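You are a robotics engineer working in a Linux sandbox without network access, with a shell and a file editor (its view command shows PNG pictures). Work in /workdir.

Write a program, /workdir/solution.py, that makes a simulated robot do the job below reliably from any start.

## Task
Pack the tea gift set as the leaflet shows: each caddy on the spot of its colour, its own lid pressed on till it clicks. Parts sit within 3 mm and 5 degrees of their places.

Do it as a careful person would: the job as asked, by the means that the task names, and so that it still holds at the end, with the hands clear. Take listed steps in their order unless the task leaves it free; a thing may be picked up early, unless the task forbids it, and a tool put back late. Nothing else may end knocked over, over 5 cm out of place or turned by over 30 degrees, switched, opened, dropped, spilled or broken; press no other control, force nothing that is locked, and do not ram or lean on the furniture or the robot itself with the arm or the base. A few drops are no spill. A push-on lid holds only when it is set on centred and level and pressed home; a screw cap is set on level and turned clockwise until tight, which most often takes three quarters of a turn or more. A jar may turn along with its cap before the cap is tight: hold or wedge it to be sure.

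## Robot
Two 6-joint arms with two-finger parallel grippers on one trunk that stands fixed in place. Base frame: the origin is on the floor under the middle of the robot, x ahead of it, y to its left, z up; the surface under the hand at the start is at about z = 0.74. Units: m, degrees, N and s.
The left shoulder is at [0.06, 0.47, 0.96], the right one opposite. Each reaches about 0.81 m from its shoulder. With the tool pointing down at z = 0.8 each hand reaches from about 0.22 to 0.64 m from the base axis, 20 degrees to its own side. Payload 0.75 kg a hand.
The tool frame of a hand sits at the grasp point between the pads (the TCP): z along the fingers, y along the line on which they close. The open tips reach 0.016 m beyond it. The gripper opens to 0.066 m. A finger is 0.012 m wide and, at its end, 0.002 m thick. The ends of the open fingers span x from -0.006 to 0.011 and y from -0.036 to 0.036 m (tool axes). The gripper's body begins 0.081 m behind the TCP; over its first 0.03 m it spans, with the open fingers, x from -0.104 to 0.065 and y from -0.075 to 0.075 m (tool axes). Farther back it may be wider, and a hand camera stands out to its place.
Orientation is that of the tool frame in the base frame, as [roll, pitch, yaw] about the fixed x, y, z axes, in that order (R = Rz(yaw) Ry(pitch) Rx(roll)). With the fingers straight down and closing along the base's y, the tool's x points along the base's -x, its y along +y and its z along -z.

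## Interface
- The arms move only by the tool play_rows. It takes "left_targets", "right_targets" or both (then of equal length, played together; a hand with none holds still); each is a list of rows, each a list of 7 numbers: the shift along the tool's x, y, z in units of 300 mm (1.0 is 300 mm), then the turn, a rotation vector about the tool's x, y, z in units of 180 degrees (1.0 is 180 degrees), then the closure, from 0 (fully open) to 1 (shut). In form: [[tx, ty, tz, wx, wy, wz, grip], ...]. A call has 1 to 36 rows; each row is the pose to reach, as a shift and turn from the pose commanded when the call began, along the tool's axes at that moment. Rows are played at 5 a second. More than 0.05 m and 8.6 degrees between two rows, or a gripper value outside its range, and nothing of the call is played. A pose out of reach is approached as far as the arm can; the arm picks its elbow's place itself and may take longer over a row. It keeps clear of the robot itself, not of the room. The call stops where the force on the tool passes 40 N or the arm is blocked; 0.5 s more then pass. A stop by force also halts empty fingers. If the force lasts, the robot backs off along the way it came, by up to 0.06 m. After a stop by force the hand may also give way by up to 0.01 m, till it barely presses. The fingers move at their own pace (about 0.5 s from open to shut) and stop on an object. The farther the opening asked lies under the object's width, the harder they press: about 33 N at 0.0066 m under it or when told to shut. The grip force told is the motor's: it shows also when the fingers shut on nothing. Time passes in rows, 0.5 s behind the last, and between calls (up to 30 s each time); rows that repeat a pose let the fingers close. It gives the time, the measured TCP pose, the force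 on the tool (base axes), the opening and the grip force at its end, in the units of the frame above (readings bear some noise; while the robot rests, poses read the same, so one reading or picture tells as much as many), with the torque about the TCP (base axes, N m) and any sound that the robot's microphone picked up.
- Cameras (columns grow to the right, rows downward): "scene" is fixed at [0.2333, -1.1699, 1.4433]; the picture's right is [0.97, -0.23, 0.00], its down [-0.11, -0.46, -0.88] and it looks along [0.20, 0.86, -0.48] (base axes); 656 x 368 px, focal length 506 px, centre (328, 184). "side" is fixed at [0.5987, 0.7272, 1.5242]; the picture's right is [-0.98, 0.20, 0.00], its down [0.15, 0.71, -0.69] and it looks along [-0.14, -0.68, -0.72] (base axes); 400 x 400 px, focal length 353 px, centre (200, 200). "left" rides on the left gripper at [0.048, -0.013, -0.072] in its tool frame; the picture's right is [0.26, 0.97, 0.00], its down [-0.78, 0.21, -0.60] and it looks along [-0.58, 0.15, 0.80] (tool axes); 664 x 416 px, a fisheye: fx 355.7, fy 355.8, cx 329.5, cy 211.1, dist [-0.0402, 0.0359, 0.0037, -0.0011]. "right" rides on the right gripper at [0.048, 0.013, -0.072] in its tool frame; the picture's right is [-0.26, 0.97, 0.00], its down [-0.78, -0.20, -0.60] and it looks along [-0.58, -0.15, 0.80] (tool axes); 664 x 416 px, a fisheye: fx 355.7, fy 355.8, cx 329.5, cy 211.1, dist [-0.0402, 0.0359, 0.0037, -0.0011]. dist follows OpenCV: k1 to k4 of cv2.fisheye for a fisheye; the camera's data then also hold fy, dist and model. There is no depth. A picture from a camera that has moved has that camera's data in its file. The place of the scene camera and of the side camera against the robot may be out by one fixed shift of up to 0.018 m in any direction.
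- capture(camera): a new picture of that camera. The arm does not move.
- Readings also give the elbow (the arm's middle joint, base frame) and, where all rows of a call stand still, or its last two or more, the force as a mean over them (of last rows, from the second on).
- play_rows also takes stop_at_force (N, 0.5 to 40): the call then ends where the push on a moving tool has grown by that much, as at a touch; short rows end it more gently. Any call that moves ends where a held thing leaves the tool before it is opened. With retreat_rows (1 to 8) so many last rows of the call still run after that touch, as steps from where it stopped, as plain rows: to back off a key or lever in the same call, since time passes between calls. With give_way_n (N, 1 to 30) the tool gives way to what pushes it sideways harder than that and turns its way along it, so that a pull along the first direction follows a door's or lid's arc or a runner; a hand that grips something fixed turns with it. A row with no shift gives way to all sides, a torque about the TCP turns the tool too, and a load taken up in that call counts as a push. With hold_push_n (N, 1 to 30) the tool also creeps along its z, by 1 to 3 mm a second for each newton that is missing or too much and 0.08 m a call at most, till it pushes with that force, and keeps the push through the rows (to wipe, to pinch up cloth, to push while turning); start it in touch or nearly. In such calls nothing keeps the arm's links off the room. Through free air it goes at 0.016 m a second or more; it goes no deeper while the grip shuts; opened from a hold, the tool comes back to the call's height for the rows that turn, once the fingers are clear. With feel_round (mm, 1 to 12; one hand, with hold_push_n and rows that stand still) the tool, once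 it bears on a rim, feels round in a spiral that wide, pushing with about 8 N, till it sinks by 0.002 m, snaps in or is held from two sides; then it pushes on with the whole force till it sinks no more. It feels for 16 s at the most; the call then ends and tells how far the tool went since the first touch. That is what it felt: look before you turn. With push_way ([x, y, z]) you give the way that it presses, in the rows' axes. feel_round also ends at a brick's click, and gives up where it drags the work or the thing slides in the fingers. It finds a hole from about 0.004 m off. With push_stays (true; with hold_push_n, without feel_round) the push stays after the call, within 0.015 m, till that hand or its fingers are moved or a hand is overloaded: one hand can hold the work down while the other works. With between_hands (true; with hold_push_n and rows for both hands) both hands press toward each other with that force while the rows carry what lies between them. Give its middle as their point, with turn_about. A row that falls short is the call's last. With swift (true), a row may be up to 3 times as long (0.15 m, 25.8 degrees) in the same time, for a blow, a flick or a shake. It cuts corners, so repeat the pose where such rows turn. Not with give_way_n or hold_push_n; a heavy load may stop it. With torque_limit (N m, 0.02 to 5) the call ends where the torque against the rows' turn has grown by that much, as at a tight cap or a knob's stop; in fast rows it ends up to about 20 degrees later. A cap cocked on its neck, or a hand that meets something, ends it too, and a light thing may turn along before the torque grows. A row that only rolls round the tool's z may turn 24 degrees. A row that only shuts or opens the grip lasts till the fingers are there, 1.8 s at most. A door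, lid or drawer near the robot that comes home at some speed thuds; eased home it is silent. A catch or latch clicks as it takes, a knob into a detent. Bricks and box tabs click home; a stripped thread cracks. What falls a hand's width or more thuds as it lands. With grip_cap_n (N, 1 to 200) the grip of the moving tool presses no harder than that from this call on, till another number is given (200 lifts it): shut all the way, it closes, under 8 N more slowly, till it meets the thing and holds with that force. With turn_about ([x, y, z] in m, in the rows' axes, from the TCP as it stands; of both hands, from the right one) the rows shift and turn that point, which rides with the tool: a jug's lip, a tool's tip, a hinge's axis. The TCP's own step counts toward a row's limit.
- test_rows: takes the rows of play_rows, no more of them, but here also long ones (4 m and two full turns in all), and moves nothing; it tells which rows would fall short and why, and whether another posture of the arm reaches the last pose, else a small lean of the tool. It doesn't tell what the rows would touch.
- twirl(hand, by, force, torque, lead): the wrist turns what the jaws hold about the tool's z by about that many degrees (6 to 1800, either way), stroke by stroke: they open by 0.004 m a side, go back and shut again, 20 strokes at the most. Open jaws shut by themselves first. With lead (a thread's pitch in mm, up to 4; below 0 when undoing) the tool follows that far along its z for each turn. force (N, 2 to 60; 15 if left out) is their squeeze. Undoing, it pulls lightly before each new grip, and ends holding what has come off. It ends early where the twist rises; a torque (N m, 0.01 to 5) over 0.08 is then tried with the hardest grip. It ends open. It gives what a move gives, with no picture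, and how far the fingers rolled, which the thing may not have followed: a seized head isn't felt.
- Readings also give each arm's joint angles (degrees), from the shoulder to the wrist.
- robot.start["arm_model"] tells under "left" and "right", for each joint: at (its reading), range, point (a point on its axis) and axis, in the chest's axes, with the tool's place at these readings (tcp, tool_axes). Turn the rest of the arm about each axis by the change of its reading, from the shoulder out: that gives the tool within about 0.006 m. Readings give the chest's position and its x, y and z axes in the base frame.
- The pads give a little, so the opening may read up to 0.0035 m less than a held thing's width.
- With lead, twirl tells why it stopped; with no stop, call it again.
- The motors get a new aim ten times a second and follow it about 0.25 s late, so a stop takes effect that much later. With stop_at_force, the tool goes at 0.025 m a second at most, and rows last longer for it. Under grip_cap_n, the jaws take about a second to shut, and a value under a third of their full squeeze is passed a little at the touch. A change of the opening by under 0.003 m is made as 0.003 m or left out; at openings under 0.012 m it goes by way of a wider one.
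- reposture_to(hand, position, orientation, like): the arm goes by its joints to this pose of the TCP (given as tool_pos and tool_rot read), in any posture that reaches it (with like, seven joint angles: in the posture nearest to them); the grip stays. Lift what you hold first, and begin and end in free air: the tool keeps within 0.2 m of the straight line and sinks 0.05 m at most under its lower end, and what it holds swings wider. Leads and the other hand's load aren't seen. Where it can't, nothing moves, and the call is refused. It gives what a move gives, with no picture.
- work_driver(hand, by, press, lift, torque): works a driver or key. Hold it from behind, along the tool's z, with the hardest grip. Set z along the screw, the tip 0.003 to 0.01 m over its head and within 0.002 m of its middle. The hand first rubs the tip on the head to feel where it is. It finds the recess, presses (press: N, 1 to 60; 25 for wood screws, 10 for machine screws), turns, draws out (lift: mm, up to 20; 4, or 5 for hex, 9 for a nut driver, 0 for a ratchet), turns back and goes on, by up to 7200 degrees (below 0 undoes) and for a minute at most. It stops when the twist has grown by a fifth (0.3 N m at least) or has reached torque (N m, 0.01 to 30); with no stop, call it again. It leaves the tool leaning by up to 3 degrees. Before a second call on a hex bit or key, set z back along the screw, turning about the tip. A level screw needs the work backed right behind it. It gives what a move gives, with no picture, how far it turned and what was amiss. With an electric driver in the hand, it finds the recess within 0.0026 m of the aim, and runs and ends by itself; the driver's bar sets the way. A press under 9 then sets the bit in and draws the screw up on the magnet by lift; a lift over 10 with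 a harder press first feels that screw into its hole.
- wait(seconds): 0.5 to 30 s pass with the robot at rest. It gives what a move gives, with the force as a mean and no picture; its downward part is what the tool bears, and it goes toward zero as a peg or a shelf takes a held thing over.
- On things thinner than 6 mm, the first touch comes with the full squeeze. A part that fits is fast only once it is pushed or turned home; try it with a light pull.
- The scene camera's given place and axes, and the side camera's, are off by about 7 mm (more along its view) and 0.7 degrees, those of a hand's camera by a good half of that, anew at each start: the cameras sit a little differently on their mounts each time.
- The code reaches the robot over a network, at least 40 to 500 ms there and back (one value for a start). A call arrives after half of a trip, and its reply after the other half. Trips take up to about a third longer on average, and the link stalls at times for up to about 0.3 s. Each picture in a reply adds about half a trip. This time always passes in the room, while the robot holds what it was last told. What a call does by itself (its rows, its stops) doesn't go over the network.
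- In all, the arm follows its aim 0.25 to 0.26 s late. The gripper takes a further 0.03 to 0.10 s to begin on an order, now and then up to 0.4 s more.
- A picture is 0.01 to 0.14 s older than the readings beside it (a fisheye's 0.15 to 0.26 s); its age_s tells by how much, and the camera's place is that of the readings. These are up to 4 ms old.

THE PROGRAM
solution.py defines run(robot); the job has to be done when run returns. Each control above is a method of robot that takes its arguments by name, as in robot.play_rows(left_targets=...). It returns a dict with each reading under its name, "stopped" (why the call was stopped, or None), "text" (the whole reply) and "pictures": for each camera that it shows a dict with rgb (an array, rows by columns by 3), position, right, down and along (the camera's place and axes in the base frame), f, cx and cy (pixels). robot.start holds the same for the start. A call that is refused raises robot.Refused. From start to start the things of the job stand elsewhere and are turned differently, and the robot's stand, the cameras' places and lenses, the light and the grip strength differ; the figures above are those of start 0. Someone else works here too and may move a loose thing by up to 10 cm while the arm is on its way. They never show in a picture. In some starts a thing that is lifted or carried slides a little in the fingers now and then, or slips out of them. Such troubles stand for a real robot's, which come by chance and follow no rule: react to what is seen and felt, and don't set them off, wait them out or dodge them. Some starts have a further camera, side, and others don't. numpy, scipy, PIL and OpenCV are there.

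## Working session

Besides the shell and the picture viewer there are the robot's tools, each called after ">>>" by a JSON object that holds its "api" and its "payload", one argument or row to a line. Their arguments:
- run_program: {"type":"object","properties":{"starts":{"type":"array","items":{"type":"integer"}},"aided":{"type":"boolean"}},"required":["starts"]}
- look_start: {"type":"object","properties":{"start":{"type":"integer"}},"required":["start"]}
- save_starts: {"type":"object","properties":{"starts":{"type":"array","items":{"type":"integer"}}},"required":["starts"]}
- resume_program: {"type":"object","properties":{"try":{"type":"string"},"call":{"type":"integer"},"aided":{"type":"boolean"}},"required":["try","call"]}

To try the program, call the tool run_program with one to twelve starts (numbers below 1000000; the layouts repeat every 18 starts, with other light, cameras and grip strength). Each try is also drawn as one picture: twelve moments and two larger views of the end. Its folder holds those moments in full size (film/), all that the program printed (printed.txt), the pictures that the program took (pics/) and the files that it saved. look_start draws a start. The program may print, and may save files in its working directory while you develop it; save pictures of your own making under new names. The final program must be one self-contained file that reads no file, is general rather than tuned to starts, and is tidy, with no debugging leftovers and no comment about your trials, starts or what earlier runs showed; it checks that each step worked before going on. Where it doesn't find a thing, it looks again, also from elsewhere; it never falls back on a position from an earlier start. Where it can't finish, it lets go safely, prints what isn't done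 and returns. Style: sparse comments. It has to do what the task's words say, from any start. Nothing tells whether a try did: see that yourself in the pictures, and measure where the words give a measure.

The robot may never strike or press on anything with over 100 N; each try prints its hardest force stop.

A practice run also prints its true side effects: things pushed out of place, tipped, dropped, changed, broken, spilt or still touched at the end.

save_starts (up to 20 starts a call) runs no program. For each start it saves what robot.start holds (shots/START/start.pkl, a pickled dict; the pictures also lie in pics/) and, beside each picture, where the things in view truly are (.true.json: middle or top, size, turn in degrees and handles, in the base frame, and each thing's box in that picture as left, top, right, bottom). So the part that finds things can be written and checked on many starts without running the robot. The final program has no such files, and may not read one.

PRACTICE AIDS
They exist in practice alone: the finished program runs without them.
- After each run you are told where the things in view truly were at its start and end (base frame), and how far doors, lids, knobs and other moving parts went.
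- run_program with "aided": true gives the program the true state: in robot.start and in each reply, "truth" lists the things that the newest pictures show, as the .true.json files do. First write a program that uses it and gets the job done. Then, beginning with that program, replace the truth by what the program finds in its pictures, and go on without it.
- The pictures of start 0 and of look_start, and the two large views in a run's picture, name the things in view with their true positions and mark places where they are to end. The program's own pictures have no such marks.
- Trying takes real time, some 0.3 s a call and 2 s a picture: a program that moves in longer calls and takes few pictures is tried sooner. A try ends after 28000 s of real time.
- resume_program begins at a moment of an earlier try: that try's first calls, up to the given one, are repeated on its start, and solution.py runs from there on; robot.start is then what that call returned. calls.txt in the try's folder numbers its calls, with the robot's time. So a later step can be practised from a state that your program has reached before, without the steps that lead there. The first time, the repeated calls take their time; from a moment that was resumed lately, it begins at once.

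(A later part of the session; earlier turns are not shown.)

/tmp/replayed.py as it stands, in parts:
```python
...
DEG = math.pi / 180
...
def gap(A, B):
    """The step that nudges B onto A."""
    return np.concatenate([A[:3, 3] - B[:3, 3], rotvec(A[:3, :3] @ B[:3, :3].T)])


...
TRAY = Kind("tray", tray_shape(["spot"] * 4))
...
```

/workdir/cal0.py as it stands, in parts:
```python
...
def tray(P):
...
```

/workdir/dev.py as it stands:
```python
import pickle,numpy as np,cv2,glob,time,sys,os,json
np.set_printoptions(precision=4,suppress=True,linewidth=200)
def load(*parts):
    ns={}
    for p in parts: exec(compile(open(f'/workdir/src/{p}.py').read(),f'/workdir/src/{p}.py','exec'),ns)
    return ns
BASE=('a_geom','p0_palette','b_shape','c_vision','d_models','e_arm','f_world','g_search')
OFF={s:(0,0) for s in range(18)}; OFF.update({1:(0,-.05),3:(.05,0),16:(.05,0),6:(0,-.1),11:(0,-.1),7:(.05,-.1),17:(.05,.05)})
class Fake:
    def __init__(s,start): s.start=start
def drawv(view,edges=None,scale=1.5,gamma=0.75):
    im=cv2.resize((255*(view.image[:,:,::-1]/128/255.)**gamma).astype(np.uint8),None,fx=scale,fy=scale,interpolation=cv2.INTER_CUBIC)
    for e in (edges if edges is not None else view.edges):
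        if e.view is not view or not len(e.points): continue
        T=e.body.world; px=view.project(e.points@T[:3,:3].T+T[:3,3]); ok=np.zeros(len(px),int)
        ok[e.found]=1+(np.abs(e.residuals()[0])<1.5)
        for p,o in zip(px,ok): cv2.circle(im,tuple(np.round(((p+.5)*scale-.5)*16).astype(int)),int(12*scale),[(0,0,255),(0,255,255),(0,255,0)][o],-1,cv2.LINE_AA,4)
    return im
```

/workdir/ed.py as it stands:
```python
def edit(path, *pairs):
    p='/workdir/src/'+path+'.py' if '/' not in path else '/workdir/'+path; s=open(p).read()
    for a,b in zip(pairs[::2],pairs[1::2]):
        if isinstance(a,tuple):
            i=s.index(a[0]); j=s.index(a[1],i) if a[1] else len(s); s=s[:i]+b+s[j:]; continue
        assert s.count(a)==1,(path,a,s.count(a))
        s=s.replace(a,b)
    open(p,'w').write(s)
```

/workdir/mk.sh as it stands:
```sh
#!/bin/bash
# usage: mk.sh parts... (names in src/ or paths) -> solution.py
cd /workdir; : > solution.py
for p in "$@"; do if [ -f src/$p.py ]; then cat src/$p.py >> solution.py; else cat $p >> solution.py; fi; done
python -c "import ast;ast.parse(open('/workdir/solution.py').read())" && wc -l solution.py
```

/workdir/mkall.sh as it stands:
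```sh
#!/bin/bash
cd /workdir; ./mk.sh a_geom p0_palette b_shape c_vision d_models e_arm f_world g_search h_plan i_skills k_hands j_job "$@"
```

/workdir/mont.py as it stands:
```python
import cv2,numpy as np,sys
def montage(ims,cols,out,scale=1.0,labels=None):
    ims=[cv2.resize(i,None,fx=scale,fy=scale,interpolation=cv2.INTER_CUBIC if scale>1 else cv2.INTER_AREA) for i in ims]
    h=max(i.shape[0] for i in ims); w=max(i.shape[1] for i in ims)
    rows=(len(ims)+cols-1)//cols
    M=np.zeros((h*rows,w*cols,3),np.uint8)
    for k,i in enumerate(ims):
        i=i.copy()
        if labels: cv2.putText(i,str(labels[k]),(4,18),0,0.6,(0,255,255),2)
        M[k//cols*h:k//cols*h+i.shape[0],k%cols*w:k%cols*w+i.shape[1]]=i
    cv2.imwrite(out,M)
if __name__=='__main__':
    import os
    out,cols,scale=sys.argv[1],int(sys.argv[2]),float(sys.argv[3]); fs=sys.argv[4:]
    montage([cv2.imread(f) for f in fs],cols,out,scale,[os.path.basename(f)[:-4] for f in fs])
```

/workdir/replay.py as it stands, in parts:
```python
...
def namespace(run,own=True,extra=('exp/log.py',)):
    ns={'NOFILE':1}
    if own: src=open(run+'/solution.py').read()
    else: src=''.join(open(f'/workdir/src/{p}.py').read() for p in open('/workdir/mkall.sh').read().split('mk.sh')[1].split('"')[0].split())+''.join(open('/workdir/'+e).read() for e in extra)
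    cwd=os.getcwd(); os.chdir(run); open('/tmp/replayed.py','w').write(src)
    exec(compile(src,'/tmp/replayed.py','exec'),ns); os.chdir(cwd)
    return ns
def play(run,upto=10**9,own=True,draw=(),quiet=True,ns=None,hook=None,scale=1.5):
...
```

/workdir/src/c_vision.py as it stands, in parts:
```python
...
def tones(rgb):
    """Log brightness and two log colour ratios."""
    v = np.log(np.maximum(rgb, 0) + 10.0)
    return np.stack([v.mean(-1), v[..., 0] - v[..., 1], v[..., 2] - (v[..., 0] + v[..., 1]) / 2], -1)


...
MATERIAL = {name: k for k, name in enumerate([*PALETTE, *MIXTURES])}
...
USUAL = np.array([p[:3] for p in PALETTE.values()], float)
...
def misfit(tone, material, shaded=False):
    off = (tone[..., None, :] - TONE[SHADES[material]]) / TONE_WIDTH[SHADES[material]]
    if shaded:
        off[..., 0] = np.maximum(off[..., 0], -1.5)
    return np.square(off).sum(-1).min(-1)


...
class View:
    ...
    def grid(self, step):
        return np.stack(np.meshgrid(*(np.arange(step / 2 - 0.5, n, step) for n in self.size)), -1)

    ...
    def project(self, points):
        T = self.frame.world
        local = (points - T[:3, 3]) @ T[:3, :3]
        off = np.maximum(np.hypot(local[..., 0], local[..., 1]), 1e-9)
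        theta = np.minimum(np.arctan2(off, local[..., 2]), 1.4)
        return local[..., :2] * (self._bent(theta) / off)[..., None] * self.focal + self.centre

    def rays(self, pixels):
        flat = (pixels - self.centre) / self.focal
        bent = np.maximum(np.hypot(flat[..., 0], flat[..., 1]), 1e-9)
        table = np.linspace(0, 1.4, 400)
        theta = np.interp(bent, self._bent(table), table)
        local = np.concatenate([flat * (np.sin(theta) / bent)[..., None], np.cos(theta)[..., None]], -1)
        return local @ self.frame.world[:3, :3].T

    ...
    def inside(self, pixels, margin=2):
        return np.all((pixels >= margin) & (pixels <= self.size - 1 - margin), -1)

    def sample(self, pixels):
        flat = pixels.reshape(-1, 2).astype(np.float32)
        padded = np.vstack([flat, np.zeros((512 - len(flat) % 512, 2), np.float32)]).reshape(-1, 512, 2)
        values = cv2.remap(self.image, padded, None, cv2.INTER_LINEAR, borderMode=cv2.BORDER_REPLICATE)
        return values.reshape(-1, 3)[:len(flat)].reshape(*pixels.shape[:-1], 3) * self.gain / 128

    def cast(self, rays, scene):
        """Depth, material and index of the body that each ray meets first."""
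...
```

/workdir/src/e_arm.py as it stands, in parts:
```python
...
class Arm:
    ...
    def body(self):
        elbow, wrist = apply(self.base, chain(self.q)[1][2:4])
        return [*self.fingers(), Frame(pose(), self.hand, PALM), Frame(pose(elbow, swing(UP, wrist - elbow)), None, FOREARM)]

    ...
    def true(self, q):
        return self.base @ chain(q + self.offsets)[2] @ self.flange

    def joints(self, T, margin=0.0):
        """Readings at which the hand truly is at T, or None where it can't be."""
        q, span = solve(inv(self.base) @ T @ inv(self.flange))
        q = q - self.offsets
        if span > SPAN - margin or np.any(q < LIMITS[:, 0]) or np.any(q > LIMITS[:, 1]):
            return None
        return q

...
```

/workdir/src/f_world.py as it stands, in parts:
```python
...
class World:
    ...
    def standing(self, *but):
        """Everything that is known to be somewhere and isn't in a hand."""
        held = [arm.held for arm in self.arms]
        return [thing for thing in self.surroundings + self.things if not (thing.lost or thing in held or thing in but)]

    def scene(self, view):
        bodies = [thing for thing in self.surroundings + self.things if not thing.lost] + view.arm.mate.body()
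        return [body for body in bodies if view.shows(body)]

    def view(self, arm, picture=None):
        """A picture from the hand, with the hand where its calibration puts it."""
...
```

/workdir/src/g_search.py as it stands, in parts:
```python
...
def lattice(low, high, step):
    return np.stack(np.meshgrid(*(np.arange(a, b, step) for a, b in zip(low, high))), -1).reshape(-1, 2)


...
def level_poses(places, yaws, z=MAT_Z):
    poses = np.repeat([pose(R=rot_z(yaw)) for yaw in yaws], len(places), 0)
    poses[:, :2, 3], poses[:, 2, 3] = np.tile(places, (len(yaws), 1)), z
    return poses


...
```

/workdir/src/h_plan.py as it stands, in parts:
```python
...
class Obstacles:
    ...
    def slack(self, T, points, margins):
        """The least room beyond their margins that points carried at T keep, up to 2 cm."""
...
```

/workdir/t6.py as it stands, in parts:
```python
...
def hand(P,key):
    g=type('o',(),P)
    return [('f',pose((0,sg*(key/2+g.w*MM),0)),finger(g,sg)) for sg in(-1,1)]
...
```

```bash
cd /workdir && export OMP_NUM_THREADS=1 && sed -n 60,100p replay.py; cat > t75.py <<'E'
from replay import *
import traceback
run='runs/031_start4075'
ns=namespace(run,True)
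def say(*a):
    print('  ',*a)
    if a[0]=='TROUBLE':
        f=sys._getframe(1); N=[]
        while f: N.append(f.f_code.co_name); f=f.f_back
        print(N)
        f=sys._getframe(1)
        while f and f.f_code.co_name!='go': f=f.f_back
        if f:
            w,arm,T=f.f_locals['self'],f.f_locals['arm'],f.f_locals['T']
            print('q',arm.q/ns['DEG'],'to',arm.joints(T) is not None and arm.joints(T)/ns['DEG'],T[:3,3],'mate',arm.mate.hand.T[:3,3],[a.side for a in w.parked])
            print('offsets',arm.offsets/ns['DEG'], 'base',arm.base[:3,3]*1e3, 'tray',w.tray.T[:3,3]*1e3,w.tray.matched,w.tray.expected)
            pts,m=ns['hand_skin'](arm.width)
            for b in w.standing()+w.unseen+arm.mate.body():
                O=ns['Obstacles']([b]); print(getattr(b,'kind',None) and b.kind.name,[round(O.slack(H,pts,m)*1e3,1) for H in (arm.true(arm.q),T)])
ns['say']=say
play(run,10**9,True,quiet=False,ns=ns)
E
python t75.py 2>&1 | head -70
```

```text
        if R.i in draw: shots[R.i]=drawv(view,getattr(view,'edges',[]),scale)
        if hook: hook(R.i,self,view)
        return r
    W.learn=learn2; W.__init__=init2
    try: ns['run'](R)
    except End: pass
    W.learn=learn; W.__init__=init
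    return ns,box.get('w'),box.get('view'),shots
if __name__=='__main__':
    run=sys.argv[1]; draw=[int(a) for a in sys.argv[2].split(',')]; own='cur' not in sys.argv
    ns,w,v,shots=play(run,max(draw),own,draw,quiet='say' not in sys.argv,scale=1.5 if len(draw)<=4 else 1)
    montage(list(shots.values()),2 if len(shots)<=4 else 3,'v/r.png',1.0,list(shots))
   TROUBLE the right hand has no free way
['must', 'go', 'park', 'travel', 'reach', 'visit', 'find_tray', 'calibrate', 'survey', 'work', 'work', 'run', 'run', 'play', '<module>']
q [  45.3    9.1   88.7   -1.3   95.8 -145.2] to False [ 0.3 -0.5  1. ] mate [0.3 0.5 1. ] ['left']
offsets [  0.3   0.9  -1.    4.3 -15.2 143.7] base [  71.4 -411.2  964.1] tray [ 569.3 -193.6  749. ] 16 343
platform [20.0, 20.0]
table [20.0, 20.0]
leaflet [np.float64(-34.6), 20.0]
tray [20.0, 20.0]
mat [20.0, 20.0]
unseen [20.0, 20.0]
None [20.0, 20.0]
None [20.0, 20.0]
None [20.0, 20.0]
None [20.0, 20.0]
Stopped: the right hand has no free way. Not packed: the whole set.
   FINISH MB 204 unfilled [] failures 0 lag [[[0.0, -0.0, -0.0, 0.0, -0.1, -0.0], [0.0, 0.1, 0.0, 0.0, 0.0, 0.0]], [[0.0, -0.2, -0.0, -0.0, -0.0, -0.0], [0.0, -0.0, -0.0, 0.0, 0.0, 0.0]]] tray moved [0.  0.5 0.  0.  0.  0. ]
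   TROUBLE the right hand has no free way
['must', 'go', 'park', 'finish', 'g', 'run', 'run', 'play', '<module>']
q [  45.3    9.1   88.7   -1.3   95.8 -145.2] to False [ 0.3 -0.5  1. ] mate [0.3 0.5 1. ] ['left']
offsets [  0.3   0.9  -1.    4.3 -15.2 143.7] base [  71.4 -411.2  964.1] tray [ 569.3 -193.6  749. ] 16 343
platform [20.0, 20.0]
table [20.0, 20.0]
leaflet [np.float64(-34.6), 20.0]
tray [20.0, 20.0]
mat [20.0, 20.0]
unseen [20.0, 20.0]
None [20.0, 20.0]
None [20.0, 20.0]
None [20.0, 20.0]
None [20.0, 20.0]
The hands may not be clear: the right hand has no free way
```

```bash
cd /workdir && cat src/g_search.py
```

```text
# ---------------------------------------------------------------- finding things

ROOM = np.array([(0.26, -0.68), (0.84, 0.62)])


def lattice(low, high, step):
    return np.stack(np.meshgrid(*(np.arange(a, b, step) for a, b in zip(low, high))), -1).reshape(-1, 2)


def overhang(mat, places):
    """How far places lie outside the mat, and the outward direction."""
    local = (places - mat.T[:2, 3]) @ mat.T[:2, :2]
    outside = (local - np.clip(local, MAT.shape.low[:2], MAT.shape.high[:2])) @ mat.T[:2, :2].T
    return np.linalg.norm(outside, axis=-1), unit(outside)


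def level_poses(places, yaws, z=MAT_Z):
    poses = np.repeat([pose(R=rot_z(yaw)) for yaw in yaws], len(places), 0)
    poses[:, :2, 3], poses[:, 2, 3] = np.tile(places, (len(yaws), 1)), z
    return poses


def over_tray(tray, places):
    return np.all(np.abs((places - tray.T[:2, 3]) @ tray.T[:2, :2]) < [0.068, 0.134], -1)


def ground(world, places):
    """The height of the table, the mat or the tray's floor."""
    return np.where(overhang(world.mat, places)[0] > 0, TABLE_Z, MAT_Z + FLOOR * MM * over_tray(world.tray, places))


def standing_poses(kind, world, places):
    """Round things on their foot: level, or leaning over the mat's edge."""
    out, direction = overhang(world.mat, places)
    foot = kind.shape.cones[0, 4]
    leaning = (out > 0) & (out < foot)
    tilt = leaning * np.arcsin((MAT_Z - TABLE_Z) / (foot + out))
    poses = level_poses(places, [0], np.where(leaning, MAT_Z - out * np.tan(tilt), ground(world, places)))
    poses[:, :3, :3] = Rotation.from_rotvec(np.cross(UP, np.pad(direction, ((0, 0), (0, 1)))) * tilt[:, None]).as_matrix()
    return poses


def lying_poses(kind, world, places):
    lying = pose(R=rot_y(87 if kind is CUP else 90))
    yaws = range(0, 360, 20)
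    return level_poses(places, yaws, np.tile(ground(world, places), len(yaws)) + 23.7 * MM) @ lying @ pose(-kind.shape.middle)


def tilt_of(T):
    return angle(T[:3, 2], UP)


def aligned(kind, target, T):
    """The pose that looks the same as target and is nearest to T."""
    if kind.round:
        return pose(target[:3, 3], swing(T[:3, 2], target[:3, 2]) @ T[:3, :3])
    return target if target[:3, 0] @ T[:3, 0] > 0 else target @ pose(R=rot_z(180))


def upturned(kind, T):
    return T @ pose(kind.shape.middle, rot_x(180)) @ pose(-kind.shape.middle)


def can_rest(kind, T):
    """No fall leaves a divider standing on its head."""
    return kind.round or tilt_of(T) < 160


def rest_spread(world, kind, T, across):
    """How uncertain a resting pose is; a thing that stands on flat ground can only be off along it."""
    edge = overhang(world.mat, T[:2, 3] + 0.018 * DIRECTIONS[44:56, :2])[0] if kind.round else np.zeros(1)
    if edge.max() > 0 and edge.min() < 0.013 and tilt_of(T) < 45:
        return spread(across, across, 2.5, 7, 7, 1)
    if tilt_of(T) > 2.5 or (kind is not TRAY and T[2, 3] > ground(world, T[:2, 3]) + 2.5 * MM):
        return spread(across, across, 3, *[8 if kind.round else 4] * 3)
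    return spread(across, across, 0.15, 0.1, 0.1, 1 if kind.round else across)


def candidates(world, kind, low, high):
    """Sets of poses in which the kind may rest within a rectangle, the likelier set first."""
    if kind is TRAY or kind is COVER:
        yield level_poses(lattice(low, high, 0.014), range(0, 360 if kind is TRAY else 180, 8))
    elif not kind.round:
        places = lattice(low, high, 0.005)
        yield level_poses(places[overhang(world.mat, places)[0] == 0], range(0, 180, 10))
    else:
        yield standing_poses(kind, world, lattice(low, high, 0.005))
        if kind.family != "lid":
            yield lying_poses(kind, world, lattice(low, high, 0.009))


def tumbled_poses(kind, views, low, high):
    """Poses of any tilt and height that the views bear out, bred in niches so that they stay varied; the best first."""
    count, shape = int(5e5 * np.prod(high - low)), kind.shape
    middles = RANDOM.uniform((*low, TABLE_Z), (*high, MAT_Z + 0.065 + kind.height / 2), (count, 3))
    turns = Rotation.random(count, RANDOM)
    if kind is COVER:
        turns = Rotation.from_rotvec(turns.as_rotvec() * [0.15, 0.15, 1])
    for step in (12, 8, 6, 4, 3, 2, 0):
        poses = np.tile(np.eye(4), (len(middles), 1, 1))
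        poses[:, :3, :3], poses[:, :3, 3] = turns.as_matrix(), middles - turns.apply(shape.middle)
        possible = (poses[:, 2, :3] @ shape.skin(1).T).min(1) + poses[:, 2, 3] > TABLE_Z - 4 * MM
        possible &= (poses[:, 2, 2] > 0.85) | (kind is not COVER)
        order = np.argsort(np.where(possible, -agreement(views, shape, poses, 1 + step // 3, 400), 1))[:5000]
        niches = np.column_stack([np.round(middles[order] / 0.04), (poses[order, :3, 2] @ DIRECTIONS[::3].T).argmax(1)])
        best = order[np.sort(np.unique(niches, axis=0, return_index=True)[1])[:120]]
        steps = RANDOM.normal(size=(len(best) * 50, 6)) * np.tile(np.linspace(0, step, 50), len(best))[:, None]
        middles = middles[best.repeat(50)] + steps[:, :3] * MM
        turns = Rotation.from_rotvec(steps[:, 3:] * 2 * DEG) * turns[best.repeat(50)]
    return poses[best]


def sharpen(views, kind, T):
    """The best-fitting level pose in the close neighbourhood of T."""
    for step in (3 * MM, 1.2 * MM):
        near = level_poses(lattice((-2 * step,) * 2, (2.1 * step,) * 2, step) * [2, 1], np.arange(-3, 4) * step * 500, 0)
        T = T @ near[agreement(views, kind.shape, T @ near).argmax()]
    return T


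def taken(points, others):
    """Which points lie within other things."""
    inside = np.zeros(len(points), bool)
    for other in others:
        if other.kind not in (TABLE, MAT, TRAY, *HOLDERS.values()):
            inside |= other.shape.distance(apply(inv(other.world), points)) < 6 * MM
    return inside


def lacks_holder(world, kind, T):
    """Whether a divider at T stands on the mat, as only a holder lets it, and no holder is known there."""
    standing = kind in HOLDERS and tilt_of(T) < 3 and abs(T[2, 3] - MAT_Z) < 3 * MM
    return standing and all(norm(holder.T[:3, 3] - T[:3, 3]) > 0.03 for holder in world.all("holder"))


def settle_in(world, kind, views, T):
    """Fits the kind to the views from near T; gives the share of its edges that they show, and the pose."""
    thing = Thing(kind, T if kind.round else sharpen(views, kind, T))
    showing = [view for view in views if view.shows(thing) and norm(view.eye - thing.centre) < 0.5]
    reach = min(22, 3 + 1.8 / min([norm(view.eye - thing.centre) for view in showing], default=1))
    bodies = [thing, Frame(pose(), thing, HOLDERS[kind].shape)] if lacks_holder(world, kind, T) else [thing]
    scene = bodies + world.standing()
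    if kind is TRAY:
        # The tray is sought before the camera's tilt and height are known.
        edges, _ = fit(showing, [thing], {thing: 30}, [thing], spread(15, 15, 20, 5, 5, 5))
    else:
        edges, _ = fit(showing, scene, dict.fromkeys(bodies, reach), [thing], rest_spread(world, kind, thing.T, 4))
    if kind.round and tilt_of(thing.T) < 45 and overhang(world.mat, thing.T[:2, 3])[0] > 0:
        thing.T = standing_poses(kind, world, thing.T[None, :2, 3])[0]
        edges, _ = fit(showing, scene, {thing: 5}, [thing], spread(2, 2, 1, 3, 3, 1))
    return sum(edge.matched(1.8) for edge in edges) / (sum(edge.expected for edge in edges) + 15), thing.T


def likeliest(kind, views, T):
    """The kind's colour variant that the views bear out best at T."""
    variants = next((kinds.values() for kinds in (CADDIES, CLOSED, LIDS) if kind in kinds.values()), [kind])
    return max(variants, key=lambda variant: agreement(views, variant.shape, T[None])[0])


def sightings(world, kind, views, count, low, high, tumbled=False):
    """Up to count poses within a rectangle at which both colours and edges show a thing of the kind, the best first."""
    found = []

    def try_out(T, handicap=0.0):
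        share, T = settle_in(world, kind, views, T if can_rest(kind, T) else upturned(kind, T))
        colours = agreement(views, kind.shape, T[None])[0]
        if (colours > 0.05 or kind not in HOLDERS) and likeliest(kind, views, T) is kind:
            found.append((share + colours - handicap, share, T))

    def enough(least):
        return sum(share > least for _, share, _ in found) >= count

    def vacant(poses):
        return poses[~taken(poses[:, :3, :3] @ kind.shape.middle + poses[:, :3, 3], world.standing())]

    for poses in map(vacant, candidates(world, kind, low, high)):
        if len(poses) > 5000:
            poses = poses[np.argsort(-agreement(views, kind.shape, poses, 6))[:4000]]
        middles, scores = poses[:, :3, :3] @ kind.shape.middle + poses[:, :3, 3], agreement(views, kind.shape, poses)
        for _ in range(2 * count + 2):
            if np.any(scores > 0.005) and not enough(0.8):
                best = scores.argmax()
                scores[np.linalg.norm(middles - middles[best], axis=1) < 0.03] = -1
                try_out(poses[best])
        if enough(0.72):
            break
    if tumbled and not enough(0.8):
        for T in vacant(tumbled_poses(kind, views, low, high))[:12]:
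            try_out(T, 0.08)
    if tumbled and found and kind in HOLDERS:
        for shift, turned in itertools.product((0, -0.02, 0.02), (True, False)):
            T = max(found, key=lambda f: f[0])[2] @ pose([shift, 0, 0])
            try_out(upturned(kind, T) if turned else T, 0.08)
    best = []
    for _, share, T in sorted(found, key=lambda f: -f[0]):
        apart = all(norm(apply(T, kind.shape.middle) - apply(other, kind.shape.middle)) > 0.03 for other in best)
        if apart and share > (0.45 if world.tray else 0.7):
            best.append(T)
    return best[:count]
```

```bash
cd /workdir && export OMP_NUM_THREADS=1 && cat > t75.py <<'E'
from replay import *
import traceback
run='runs/031_start4075'
ns=namespace(run,True)
ns['say']=lambda *a:None
W=ns['World']; an=W.anchor
def anchor(w,view,thing,seen):
    print('anchor',ns['POS'].i,view.arm.side,'seen',seen[:3,3]*1e3,ns['heading'](seen[:,0]),ns['tilt_of'](seen),'was',thing.T[:3,3]*1e3,ns['heading'](thing.T[:,0]))
    an(w,view,thing,seen); print('   offsets',view.arm.offsets/ns['DEG'])
W.anchor=anchor
_s=ns['settle_in']
def logged(world,kind,views,T):
    share,T2=_s(world,kind,views,T)
    print('  tried',T[:3,3]*1e3,round(ns['heading'](T[:,0])),'->',T2[:3,3]*1e3,round(ns['heading'](T2[:,0])),round(share,2))
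    return share,T2
ns['settle_in']=logged
_,w,v,shots=play(run,10**9,True,quiet=False,ns=ns,draw=(32,34,36,38),scale=1)
montage(list(shots.values()),2,'v/r.png',1.0,list(shots))
E
python t75.py 2>&1 | head -70
```

```text
  tried [ 574. -302.  749.] 0 -> [ 584.9 -296.9  749. ] 5 0.0
  tried [ 546. -288.  749.] -16 -> [ 563.6 -310.3  751.8] -12 0.36
  tried [ 602. -316.  749.] -112 -> [ 605.9 -320.3  749. ] -115 0.0
  tried [ 462. -372.  749.] 128 -> [ 462.1 -378.   749. ] 130 0.0
  tried [462.  -8. 749.] -16 -> [442.8   7.5 761.9] -12 0.12
  tried [588. 160. 749.] -72 -> [585.5 160.9 747. ] -71 0.04
  tried [476.  76. 749.] -8 -> [469.1  83.4 733. ] -6 0.1
  tried [ 532. -400.  749.] 88 -> [ 537.  -398.1  753.5] 85 0.2
  tried [ 574. -134.  749.] 176 -> [ 574.6 -122.1  747.4] 179 0.79
  tried [ 616. -134.  749.] -160 -> [ 575.4 -121.6  744.4] 179 0.78
  tried [ 644. -106.  749.] -128 -> [655.4 -86.3 750.3] -123 0.21
  tried [ 658. -134.  749.] 40 -> [ 664.9 -132.9  749. ] 40 0.0
anchor 9 left seen [ 574.6 -122.1  747.4] 178.53688446457346 1.383233972960631 was [ 574.6 -122.1  749. ] 178.53688446457346
   offsets [-0.  -0.  -0.   0.8 -0.7  0.1]
  tried [ 588. -134.  749.] 0 -> [ 581.8 -129.7  742.9] -1 0.93
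anchor 32 right seen [ 581.8 -129.7  742.9] -0.7123161883844877 2.4328306017853722 was [ 594.7 -118.1  749. ] -179.80378809281868
   offsets [  0.3   0.9  -1.    4.3 -15.2 143.7]
  tried [434. -50. 749.] 176 -> [417.1 -60.4 767. ] 179 0.05
  tried [504. -64. 749.] 48 -> [504.8 -60.1 768.6] 40 0.06
  tried [420. -78. 749.] -168 -> [423.2 -60.2 775.2] -161 0.06
  tried [448. -22. 749.] 160 -> [416.  -15.3 743.9] 168 0.07
  tried [602. 342. 749.] 120 -> [540.7 311.8 803.3] 128 0.13
  tried [602. 286. 749.] 104 -> [587.3 246.5 798.9] 107 0.15
  tried [630. 300. 749.] 104 -> [598.2 253.8 790.2] 107 0.13
  tried [658. 216. 749.] -88 -> [623.1 186.6 791.5] -92 0.14
  tried [ 518. -274.  749.] 88 -> [ 511.  -246.7  767. ] 96 0.16
  tried [434. -50. 749.] 40 -> [429.  -47.8 751.7] 33 0.12
  tried [ 630. -330.  749.] 40 -> [ 645.3 -338.   728.3] 31 0.17
  tried [ 602. -316.  749.] 48 -> [ 619.  -313.1  743.1] 39 0.07
Stopped: the right hand has no free way. Not packed: the whole set.
The hands may not be clear: the right hand has no free way
```

```bash
cd /workdir && export OMP_NUM_THREADS=1 && head -12 runs/031_start4075/calls.txt; ls runs/031_start4075/pics | head -30; python - <<'E'
import cv2,glob,numpy as np
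from mont import montage
fs=sorted(glob.glob('runs/031_start4075/pics/*.png'))
fs=[f for f in fs if not f.split('/')[-1].startswith('000')][:4]
print(fs)
ims=[cv2.imread(f) for f in fs]
cv2.imwrite('v/r.png',np.vstack([np.hstack(ims[:2]),np.hstack(ims[2:4])]))
E
```

```text
1 1.5 s reposture_to
2 5.9 s play_rows
3 6.8 s reposture_to
4 14.2 s play_rows
5 14.5 s capture
6 17.7 s play_rows
7 18.0 s capture
8 22.6 s play_rows
9 22.9 s capture
10 28.6 s play_rows
11 28.9 s capture
12 35.1 s play_rows
000_left.json
000_left.png
000_right.json
000_right.png
000_scene.json
000_scene.png
000_side.json
000_side.png
007_left.json
007_left.png
009_left.json
009_left.png
012_left.json
012_left.png
015_left.json
015_left.png
018_left.json
018_left.png
020_left.json
020_left.png
023_left.json
023_left.png
026_left.json
026_left.png
028_left.json
028_left.png
031_left.json
031_left.png
033_left.json
033_left.png
['runs/031_start4075/pics/007_left.png', 'runs/031_start4075/pics/009_left.png', 'runs/031_start4075/pics/012_left.png', 'runs/031_start4075/pics/015_left.png']
```

View /workdir/v/r.png

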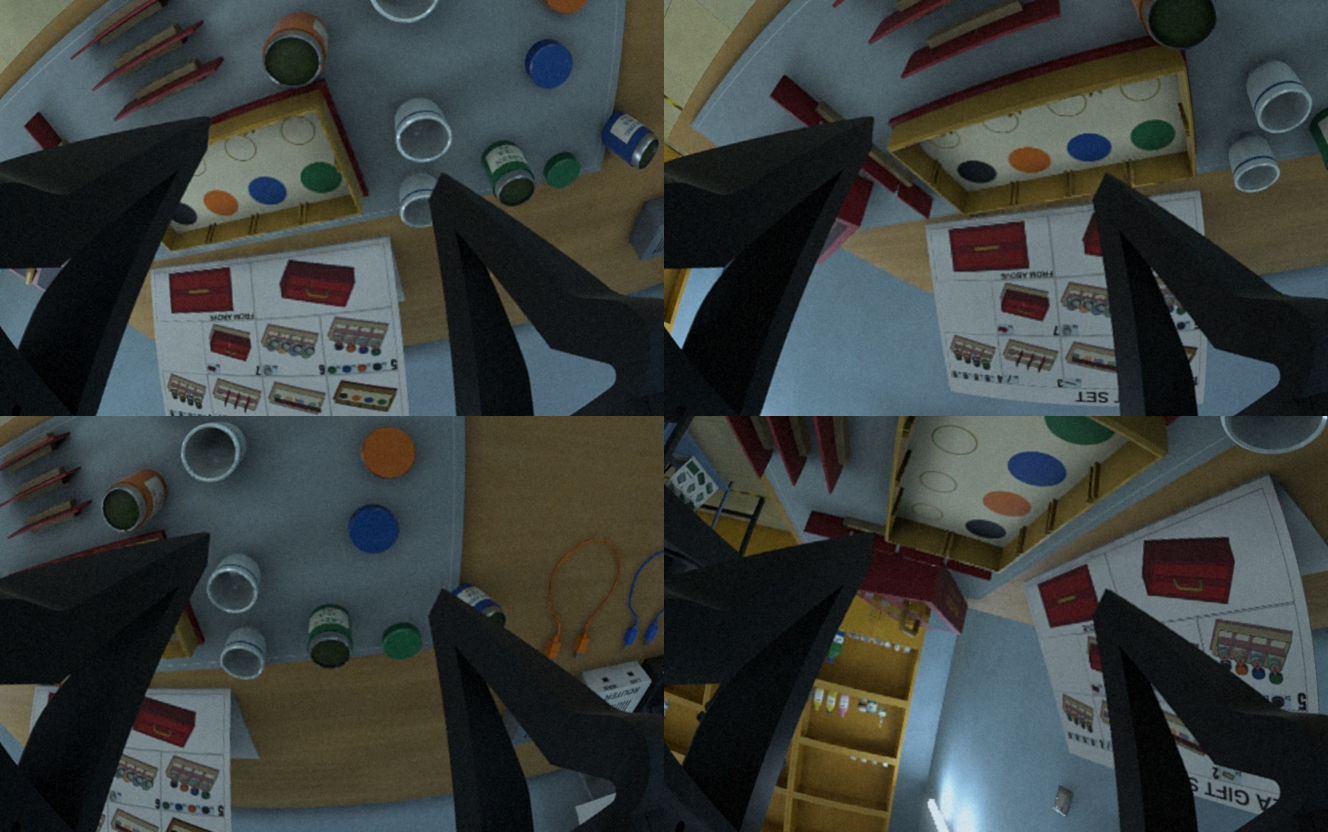

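```bash
cd /workdir && cat src/c_vision.py; cat src/p0_palette.py | cut -c1-200
```

```text
# ---------------------------------------------------------------- pictures and model fitting

def tones(rgb):
    """Log brightness and two log colour ratios."""
    v = np.log(np.maximum(rgb, 0) + 10.0)
    return np.stack([v.mean(-1), v[..., 0] - v[..., 1], v[..., 2] - (v[..., 0] + v[..., 1]) / 2], -1)


DARK = 36
MATERIAL = {name: k for k, name in enumerate([*PALETTE, *MIXTURES])}
SHADES = np.array([np.resize([MATERIAL[n] for n in MIXTURES.get(name, [name])], 4) for name in MATERIAL])
USUAL = np.array([p[:3] for p in PALETTE.values()], float)
TONE = tones(USUAL)
TONE_WIDTH = np.array([p[3:] for p in PALETTE.values()], float)


def misfit(tone, material, shaded=False):
    off = (tone[..., None, :] - TONE[SHADES[material]]) / TONE_WIDTH[SHADES[material]]
    if shaded:
        off[..., 0] = np.maximum(off[..., 0], -1.5)
    return np.square(off).sum(-1).min(-1)


class Frame:
    """A pose within a parent frame, perhaps with a solid shape."""

    def __init__(self, T, parent=None, shape=None):
        self.T, self.parent, self.shape = T, parent, shape

    @property
    def world(self):
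        return self.T if self.parent is None else self.parent.world @ self.T

    def within(self, other):
        return self is other or (self.parent is not None and self.parent.within(other))


class View:
    """One fisheye picture, the frame of the camera that took it, and the fingers in front of it."""

    def __init__(self, picture, frame, fingers, gain):
        self.frame, self.fingers = frame, fingers
        self.focal = np.array([picture["f"], picture.get("fy", picture["f"])])
        self.centre = np.array([picture["cx"], picture["cy"]]) - 0.5
        self.dist = np.asarray(picture.get("dist", np.zeros(4)), float)
        light = cv2.GaussianBlur(np.square(picture["rgb"], dtype=np.float32), (0, 0), 0.6)
        self.image = np.uint16(128 * np.sqrt(light))
        self.size, self.gain = np.array(light.shape[1::-1]), gain

    def moved(self, hand):
        """The same camera and fingers with the hand at another pose."""
        view, hand = copy.copy(self), Frame(hand)
        view.frame = Frame(self.frame.T, hand)
        view.fingers = [Frame(finger.T, hand, finger.shape) for finger in self.fingers]
        return view

    def grid(self, step):
        return np.stack(np.meshgrid(*(np.arange(step / 2 - 0.5, n, step) for n in self.size)), -1)

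    def weigh(self, scene=()):
        """Rates each pixel for each material against the bare ground and against what the scene would show there."""
        tone = np.float32(tones(cv2.resize(self.image, self.size // 2, interpolation=cv2.INTER_AREA) * self.gain / 128))
        off = [np.square((tone - np.float32(usual)) / np.float32(width)).sum(-1) for usual, width in zip(TONE, TONE_WIDTH)]
        likeness = [np.exp(np.minimum.reduce([off[k] for k in shades]) / -12) for shades in SHADES]
        known = np.maximum(likeness[MATERIAL["mat"]], likeness[MATERIAL["table"]]).clip(0.2)
        depth, material = self.render(scene)
        for k in np.unique(material[material > MATERIAL["hidden"]]):
            known = np.maximum(known, likeness[int(k)] * cv2.dilate(np.uint8(material == k), np.ones((5, 5))))
        self.evidence = np.int8([100 * cv2.dilate(layer - known, np.ones((2, 2))) for layer in likeness])
        self.depth = cv2.erode(depth, np.ones((3, 3))) * ((material != MATERIAL["any"]) | (depth > 1))

    def render(self, scene):
        """Coarse pictures of the scene's depth and materials."""
        grid = self.grid(6)
        layers = self.cast(self.rays(grid.reshape(-1, 2)), scene)[:2]
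        return [cv2.resize(np.float32(layer).reshape(grid.shape[:2]).clip(0, 99), self.size // 2,
                           interpolation=cv2.INTER_NEAREST_EXACT) for layer in layers]

    def mask(self, body):
        """Leaves what a body covers out of searches."""
        self.depth[self.render([body])[0] < 1] = 0

    def shows(self, body):
        centre = apply(body.world, body.shape.middle)
        off = math.asin(min(1.0, body.shape.radius / norm(centre - self.eye))) / DEG
        return off > 60 or angle(centre - self.eye, self.frame.world[:3, 2]) < 62 + off

    def _bent(self, theta):
        return theta * np.polyval([*self.dist[::-1], 1], theta * theta)

    def project(self, points):
        T = self.frame.world
        local = (points - T[:3, 3]) @ T[:3, :3]
        off = np.maximum(np.hypot(local[..., 0], local[..., 1]), 1e-9)
        theta = np.minimum(np.arctan2(off, local[..., 2]), 1.4)
        return local[..., :2] * (self._bent(theta) / off)[..., None] * self.focal + self.centre

    def rays(self, pixels):
        flat = (pixels - self.centre) / self.focal
        bent = np.maximum(np.hypot(flat[..., 0], flat[..., 1]), 1e-9)
        table = np.linspace(0, 1.4, 400)
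        theta = np.interp(bent, self._bent(table), table)
        local = np.concatenate([flat * (np.sin(theta) / bent)[..., None], np.cos(theta)[..., None]], -1)
        return local @ self.frame.world[:3, :3].T

    @property
    def eye(self):
        return self.frame.world[:3, 3]

    def inside(self, pixels, margin=2):
        return np.all((pixels >= margin) & (pixels <= self.size - 1 - margin), -1)

    def sample(self, pixels):
        flat = pixels.reshape(-1, 2).astype(np.float32)
        padded = np.vstack([flat, np.zeros((512 - len(flat) % 512, 2), np.float32)]).reshape(-1, 512, 2)
        values = cv2.remap(self.image, padded, None, cv2.INTER_LINEAR, borderMode=cv2.BORDER_REPLICATE)
        return values.reshape(-1, 3)[:len(flat)].reshape(*pixels.shape[:-1], 3) * self.gain / 128

    def cast(self, rays, scene):
        """Depth, material and index of the body that each ray meets first."""
        depth = np.full(len(rays), np.inf)
        material, owner = np.zeros(len(rays), int), np.full(len(rays), -1)
        for k, body in enumerate([*scene, *self.fingers]):
            T = body.world
            d, m = body.shape.cast((self.eye - T[:3, 3]) @ T[:3, :3], rays @ T[:3, :3])
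            nearer = d < depth
            depth[nearer], material[nearer], owner[nearer] = d[nearer], m[nearer], k
        return depth, material, owner


class Edges:
    """The colour edges of one body that a view should show, and where they were found."""

    def __init__(self, view, body, scene, reach):
        self.view, self.body, self.reach = view, body, reach
        T = body.world
        points, tangents = body.shape.outline(apply(inv(T), view.eye))
        world = apply(T, points)
        pixels = view.project(world)
        keep = np.flatnonzero(view.inside(pixels, 5))
        distance = np.linalg.norm(world[keep] - view.eye, axis=1)
        keep = keep[view.cast(unit(world[keep] - view.eye), scene)[0] > distance - 1.5 * MM]
        along = view.project(world[keep] + MM * tangents[keep] @ T[:3, :3].T) - pixels[keep]
        normals = unit(along)[:, ::-1] * [1, -1]
        probes = pixels[keep, None] + np.array([-2.6, -0.7, 0.7, 2.6])[:, None] * normals[:, None]
        sides, owners = (a.reshape(-1, 4) for a in view.cast(view.rays(probes.reshape(-1, 2)), scene)[1:])
        own = owners == [*scene, *view.fingers].index(body)
        clean = (sides[:, 0] == sides[:, 1]) & (sides[:, 2] == sides[:, 3]) & (sides[:, 1] != sides[:, 2])
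        clean &= ((sides != MATERIAL["hidden"]) & (own | (sides != MATERIAL["finger"]))).all(1)
        clean &= own.any(1) & (np.linalg.norm(along, axis=1) > 0.15)
        cells = np.column_stack([np.round(pixels[keep] / 4), sides[:, 1:3].min(1), sides[:, 1:3].max(1)])[clean]
        chosen = np.flatnonzero(clean)[np.unique(cells, axis=0, return_index=True)[1]]
        self.points, self.pixels = points[keep][chosen], pixels[keep][chosen]
        self.normals, self.sides, self.own = normals[chosen], sides[chosen, 1:3], own[chosen, 1:3]
        self._search(int(reach))

    def _search(self, reach):
        steps = np.arange(-reach - 3, reach + 4, dtype=float)
        line = self.pixels[:, None] + steps[:, None] * self.normals[:, None]
        across = self.normals[:, None, ::-1] * [1.3, -1.3]
        rgb = sum(self.view.sample(line + k * across) for k in (-1, 0, 1)) / 3
        tone = tones(rgb)
        before, after = (tone[:, :-6] + tone[:, 1:-5]) / 2, (tone[:, 6:] + tone[:, 5:-1]) / 2
        first, second = self.sides[:, :1], self.sides[:, 1:]
        fits, crossed = (misfit(before, first), misfit(after, second)), (misfit(before, second), misfit(after, first))
        # What lies behind a body may be in deep shade, so long as it differs from the body.
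        cost = sum(np.where(self.own[:, k, None] | (crossed[k] < fits[1 - k] + 6), fits[k],
                            misfit(side, self.sides[:, k, None], True)) for k, side in enumerate((before, after)))
        swapped = sum(crossed)
        slope = np.linalg.norm(np.square(rgb[:, 2:]) - np.square(rgb[:, :-2]), axis=2)
        low, mid, high = slope[:, 1:-3], slope[:, 2:-2], slope[:, 3:-1]
        contrast = np.linalg.norm((after - before) * [1, 1.5, 1.5], axis=2)
        good = (mid >= low) & (mid > high) & (mid > 350) & (contrast > 0.1) & (cost < 22) & (cost < swapped + 1)
        good &= self.view.inside(line[:, 3:-3], 3)
        score = cost - 8 * np.minimum(contrast, 0.6) + 4 * np.square(steps[3:-3] / reach)
        best = np.where(good, score, np.inf).argmin(1) if len(good) else np.zeros(0, int)
        each = np.arange(len(best))
        low, mid, high = low[each, best], mid[each, best], high[each, best]
        self.offsets = steps[3:-3][best] + 0.5 * (high - low) / np.maximum(2 * mid - low - high, 1e-6)
        self.found = good[each, best]
        self.expected = int(np.sum(self.found | (rgb[:, reach:reach + 7].mean(2).max(1) > DARK)))

    def residuals(self):
        """Pixel residuals, their gradients by the world points, and those points."""
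        world = apply(self.body.world, self.points[self.found])
        moved = self.view.project(world + np.vstack([np.zeros(3), 1e-5 * np.eye(3)])[:, None])
        along = ((moved - self.pixels[self.found]) * self.normals[self.found]).sum(2)
        return along[0] - self.offsets[self.found], (along[1:] - along[0]).T / 1e-5, world

    def matched(self, within=1.5):
        return int((np.abs(self.residuals()[0]) < within).sum())


def fit(views, scene, reaches, free, cov):
    """Moves the free frames, within their joint covariance, till the bodies' edges match the views.

    reaches tells for each body how many pixels off its edges may be at first.
    Returns the edges and the frames' new covariance.
    """
    start, prior = [frame.T for frame in free], np.linalg.inv(cov)
    passes = 2 + max(0, math.ceil(math.log(max(reaches.values(), default=3) / 5, 1.8)))
    edges, info = [], prior
    for level in range(passes):
        edges = [Edges(view, body, scene, max(3, reach / 1.8 ** level))
                 for view in views for body, reach in reaches.items()]
        for share in np.geomspace(1 / 2, 1 / 6, 4):
            info = prior.copy()
            pull = prior @ np.concatenate([gap(T, frame.T) for T, frame in zip(start, free)])
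            for edge in (e for e in edges if e.found.any()):
                residual, gradient, world = edge.residuals()
                J = np.zeros((len(residual), len(pull)))
                for k, frame in enumerate(free):
                    sign = edge.body.within(frame) - edge.view.frame.within(frame)
                    if sign:
                        R = np.eye(3) if frame.parent is None else frame.parent.world[:3, :3]
                        lever = np.cross(world - frame.world[:3, 3], gradient)
                        J[:, 6 * k:6 * k + 6] = sign * np.hstack([gradient @ R, lever @ R])
                width = max(0.6, share * edge.reach)
                weight = 1 / np.square(1 + np.square(residual / (2 * width))) / (0.5 + len(residual) / 60)
                info += (J.T * weight) @ J
                pull -= J.T @ (weight * residual)
            for frame, step in zip(free, np.linalg.solve(info, pull).reshape(-1, 6)):
                frame.T = nudged(frame.T, step)
    return edges, np.linalg.inv(info)


def hollowness(view, points, scene):
    """Above zero where the brightness at the points varies more than it does on a flat face."""
    pixels, distance = view.project(points), np.linalg.norm(points - view.eye, axis=1)
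    clear = view.inside(pixels) & (view.cast(unit(points - view.eye), scene)[0] > distance - 2 * MM)
    brightness = np.log(view.sample(pixels).mean(1) + 3)[clear]
    return clear.mean() * min(np.ptp(np.percentile(brightness, (10, 90))) - 0.36, 0.3) if clear.any() else 0.0


def agreement(views, shape, poses, skip=1, caution=16):
    """How well the views' colours bear out the shape at each pose, from -1 to 1; caution favours what shows in full."""
    R, total, count = poses[:, :3, :3], np.zeros(len(poses)), np.zeros(len(poses))
    middles = R @ shape.middle + poses[:, :3, 3]
    for view in views:
        distance = np.linalg.norm(view.eye - middles, axis=1)
        seen = np.flatnonzero(view.inside(view.project(middles), -20) & (distance < 0.55))
        nearest = (np.einsum("nij,ni->nj", R[seen], view.eye - middles[seen]) @ DIRECTIONS.T).argmax(1)
        for k in np.unique(nearest):
            group, (points, material, area) = seen[nearest == k], shape.look(k)
            points = points[::skip] @ R[group].transpose(0, 2, 1) + poses[group, None, :3, 3]
            pixels = view.project(points)
            x, y = np.moveaxis(np.clip(pixels / 2 + 0.25, 0, view.size // 2 - 1).astype(int), -1, 0)
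            clear = view.inside(pixels) & (np.linalg.norm(points - view.eye, axis=2) < view.depth[y, x] + 0.015)
            weight = clear * skip * np.minimum(0.33 / distance[group, None], 1) ** 2
            total[group] += area * (view.evidence[material[::skip], y, x] * weight).sum(1)
            count[group] += weight.sum(1)
    return total / 100 / (count + caution)


# Usual colour of each surface, and how far its three tones may stray.
PALETTE = {
    "any": (90, 90, 90, 9.0, 9.0, 9.0),
    "hidden": (30, 30, 30, 9.0, 9.0, 9.0),
    "finger": (28, 27, 25, 0.35, 0.08, 0.11),
    "mat": (101, 104, 102, 0.28, 0.06, 0.07),
    "table": (127, 95, 58, 0.30, 0.08, 0.16),
    "holder": (79, 65, 47, 0.38, 0.08, 0.10),
    "cream": (170, 158, 133, 0.32, 0.06, 0.08),
    "gold": (114, 86, 37, 0.35, 0.08, 0.17),
    "red": (77, 28, 27, 0.45, 0.23, 0.14),
    "green": (35, 72, 46, 0.30, 0.19, 0.11),
    "blue": (33, 56, 98, 0.30, 0.16, 0.21),
    "orange": (152, 78, 34, 0.28, 0.10, 0.23),
    "black": (29, 28, 29, 0.35, 0.07, 0.09),
    "label": (125, 118, 100, 0.30, 0.09, 0.11),
    "tin": (90, 86, 79, 0.38, 0.10, 0.16),
    "lining": (45, 45, 42, 0.50, 0.10, 0.14),
    "tea": (34, 39, 24, 0.35, 0.08, 0.14),
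    "china": (124, 126, 122, 0.30, 0.05, 0.08),
    "rim": (166, 168, 169, 0.25, 0.05, 0.07),
    "bowl": (80, 83, 80, 0.32, 0.05, 0.07),
    "stripe": (64, 74, 96, 0.35, 0.11, 0.19),
}
COLOURS = ("green", "blue", "orange", "black")
MIXTURES = {"spot": COLOURS, "mouth": ("lining", "tea"), **{colour + " side": (colour, "label") for colour in COLOURS}}
```

```bash
cd /workdir && export OMP_NUM_THREADS=1 && cat > /tmp/e.py <<'E'
from ed import edit
edit('f_world',
'''        pixels = view.grid(14).reshape(-1, 2)
        seen = view.sample(pixels)
        if self.mat:
            material = view.cast(view.rays(pixels), self.scene(view))[1]
            plain = np.isin(material, [MATERIAL[name] for name in ("mat", "cream", "table")])
            plain &= misfit(tones(seen), material) < 25
        else:
            material, tone = np.full(len(seen), MATERIAL["mat"]), tones(seen)
            plain = (np.abs(tone[:, 1:]).max(1) < 0.2) & (seen.mean(1) > 55) & (view.rays(pixels)[:, 2] < -0.6)
        if plain.sum() > 25:
            view.gain = view.arm.gain = view.gain * np.median(USUAL[material[plain]] / np.maximum(seen[plain], 1), 0)
''',
'''        if self.mat:
            pixels = view.grid(14).reshape(-1, 2)
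            material = view.cast(view.rays(pixels), self.scene(view))[1]
            plain = np.isin(material, [MATERIAL[name] for name in ("mat", "cream", "table")])
            plain &= misfit(tones(view.sample(pixels)), material) < 25
        else:
            # Wherever the mat lies, it takes up most of the table before the robot.
            pixels = view.project(level_poses(lattice((0.33, -0.4), (0.66, 0.35), 0.012), [0])[:, :3, 3])
            material = np.full(len(pixels), MATERIAL["mat"])
            plain = view.inside(pixels) & (view.cast(view.rays(pixels), [])[2] < 0)
        if plain.sum() > 25:
            ratios = USUAL[material[plain]] / np.maximum(view.sample(pixels[plain]), 1)
            view.gain = view.arm.gain = view.gain * np.median(ratios, 0)
''')
edit('g_search',
'''range(0, 360 if kind is TRAY else 180, 8))''','''range(-64, 65, 8) if kind is TRAY else range(0, 180, 8))''')
edit('i_skills',
'''            if not found:
                continue
''','''            if not found or self.tray and np.any(np.abs(gap(found[0], self.tray.T)) > np.repeat([0.07, 15 * DEG], 3)):
                continue
''')
E
python /tmp/e.py; cat snaps.py | head -30; ls runs | wc -l; ls shots | wc -l; ls -d runs/*/calls.pkl | wc -l
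```

```text
"""Rebuilds fitted views from a run's snaps.pkl with the current src."""
from replay import *
from dev import *
NS=load(*BASE,'h_plan','i_skills','k_hands'); globals().update(NS)
class A: pass
def snaps(run,calls=None,skip=1):
    R=Replay(run); S={}
    for s in pickle.load(open(run+'/snaps.pkl','rb')): S[s['call']]=s
    for c in sorted(S)[::skip]:
        s=S[c]
        if calls is not None and c not in calls or c==0: continue
        hand=Frame(s['hand']); v=View(R.reply(c-1)['pictures'][s['side']],Frame(s['camera'],hand),[Frame(T,hand,FINGERS[g]) for T,g in zip(s['fingers'],(-1,1))],s['gain'])
        things=[]
        for k,T,e,m,held,packed,lost in s['things']:
            t=Thing(eval(k),T); t.expected,t.matched,t.held,t.packed,t.lost=e,m,held,packed,lost
            if not lost: things.append(t)
        other=[Frame(T,None,sh) for T,sh in zip(s['other'],(FINGERS[-1],FINGERS[1],PALM,FOREARM))]
        v.things=things; v.scene=[b for b in things+other if v.shows(b)]; v.call=c; v.truth=R.log[c-1][2].get('truth'); v.tag=R.log[c-1][2]['tag']
        yield v
157
18
128
```

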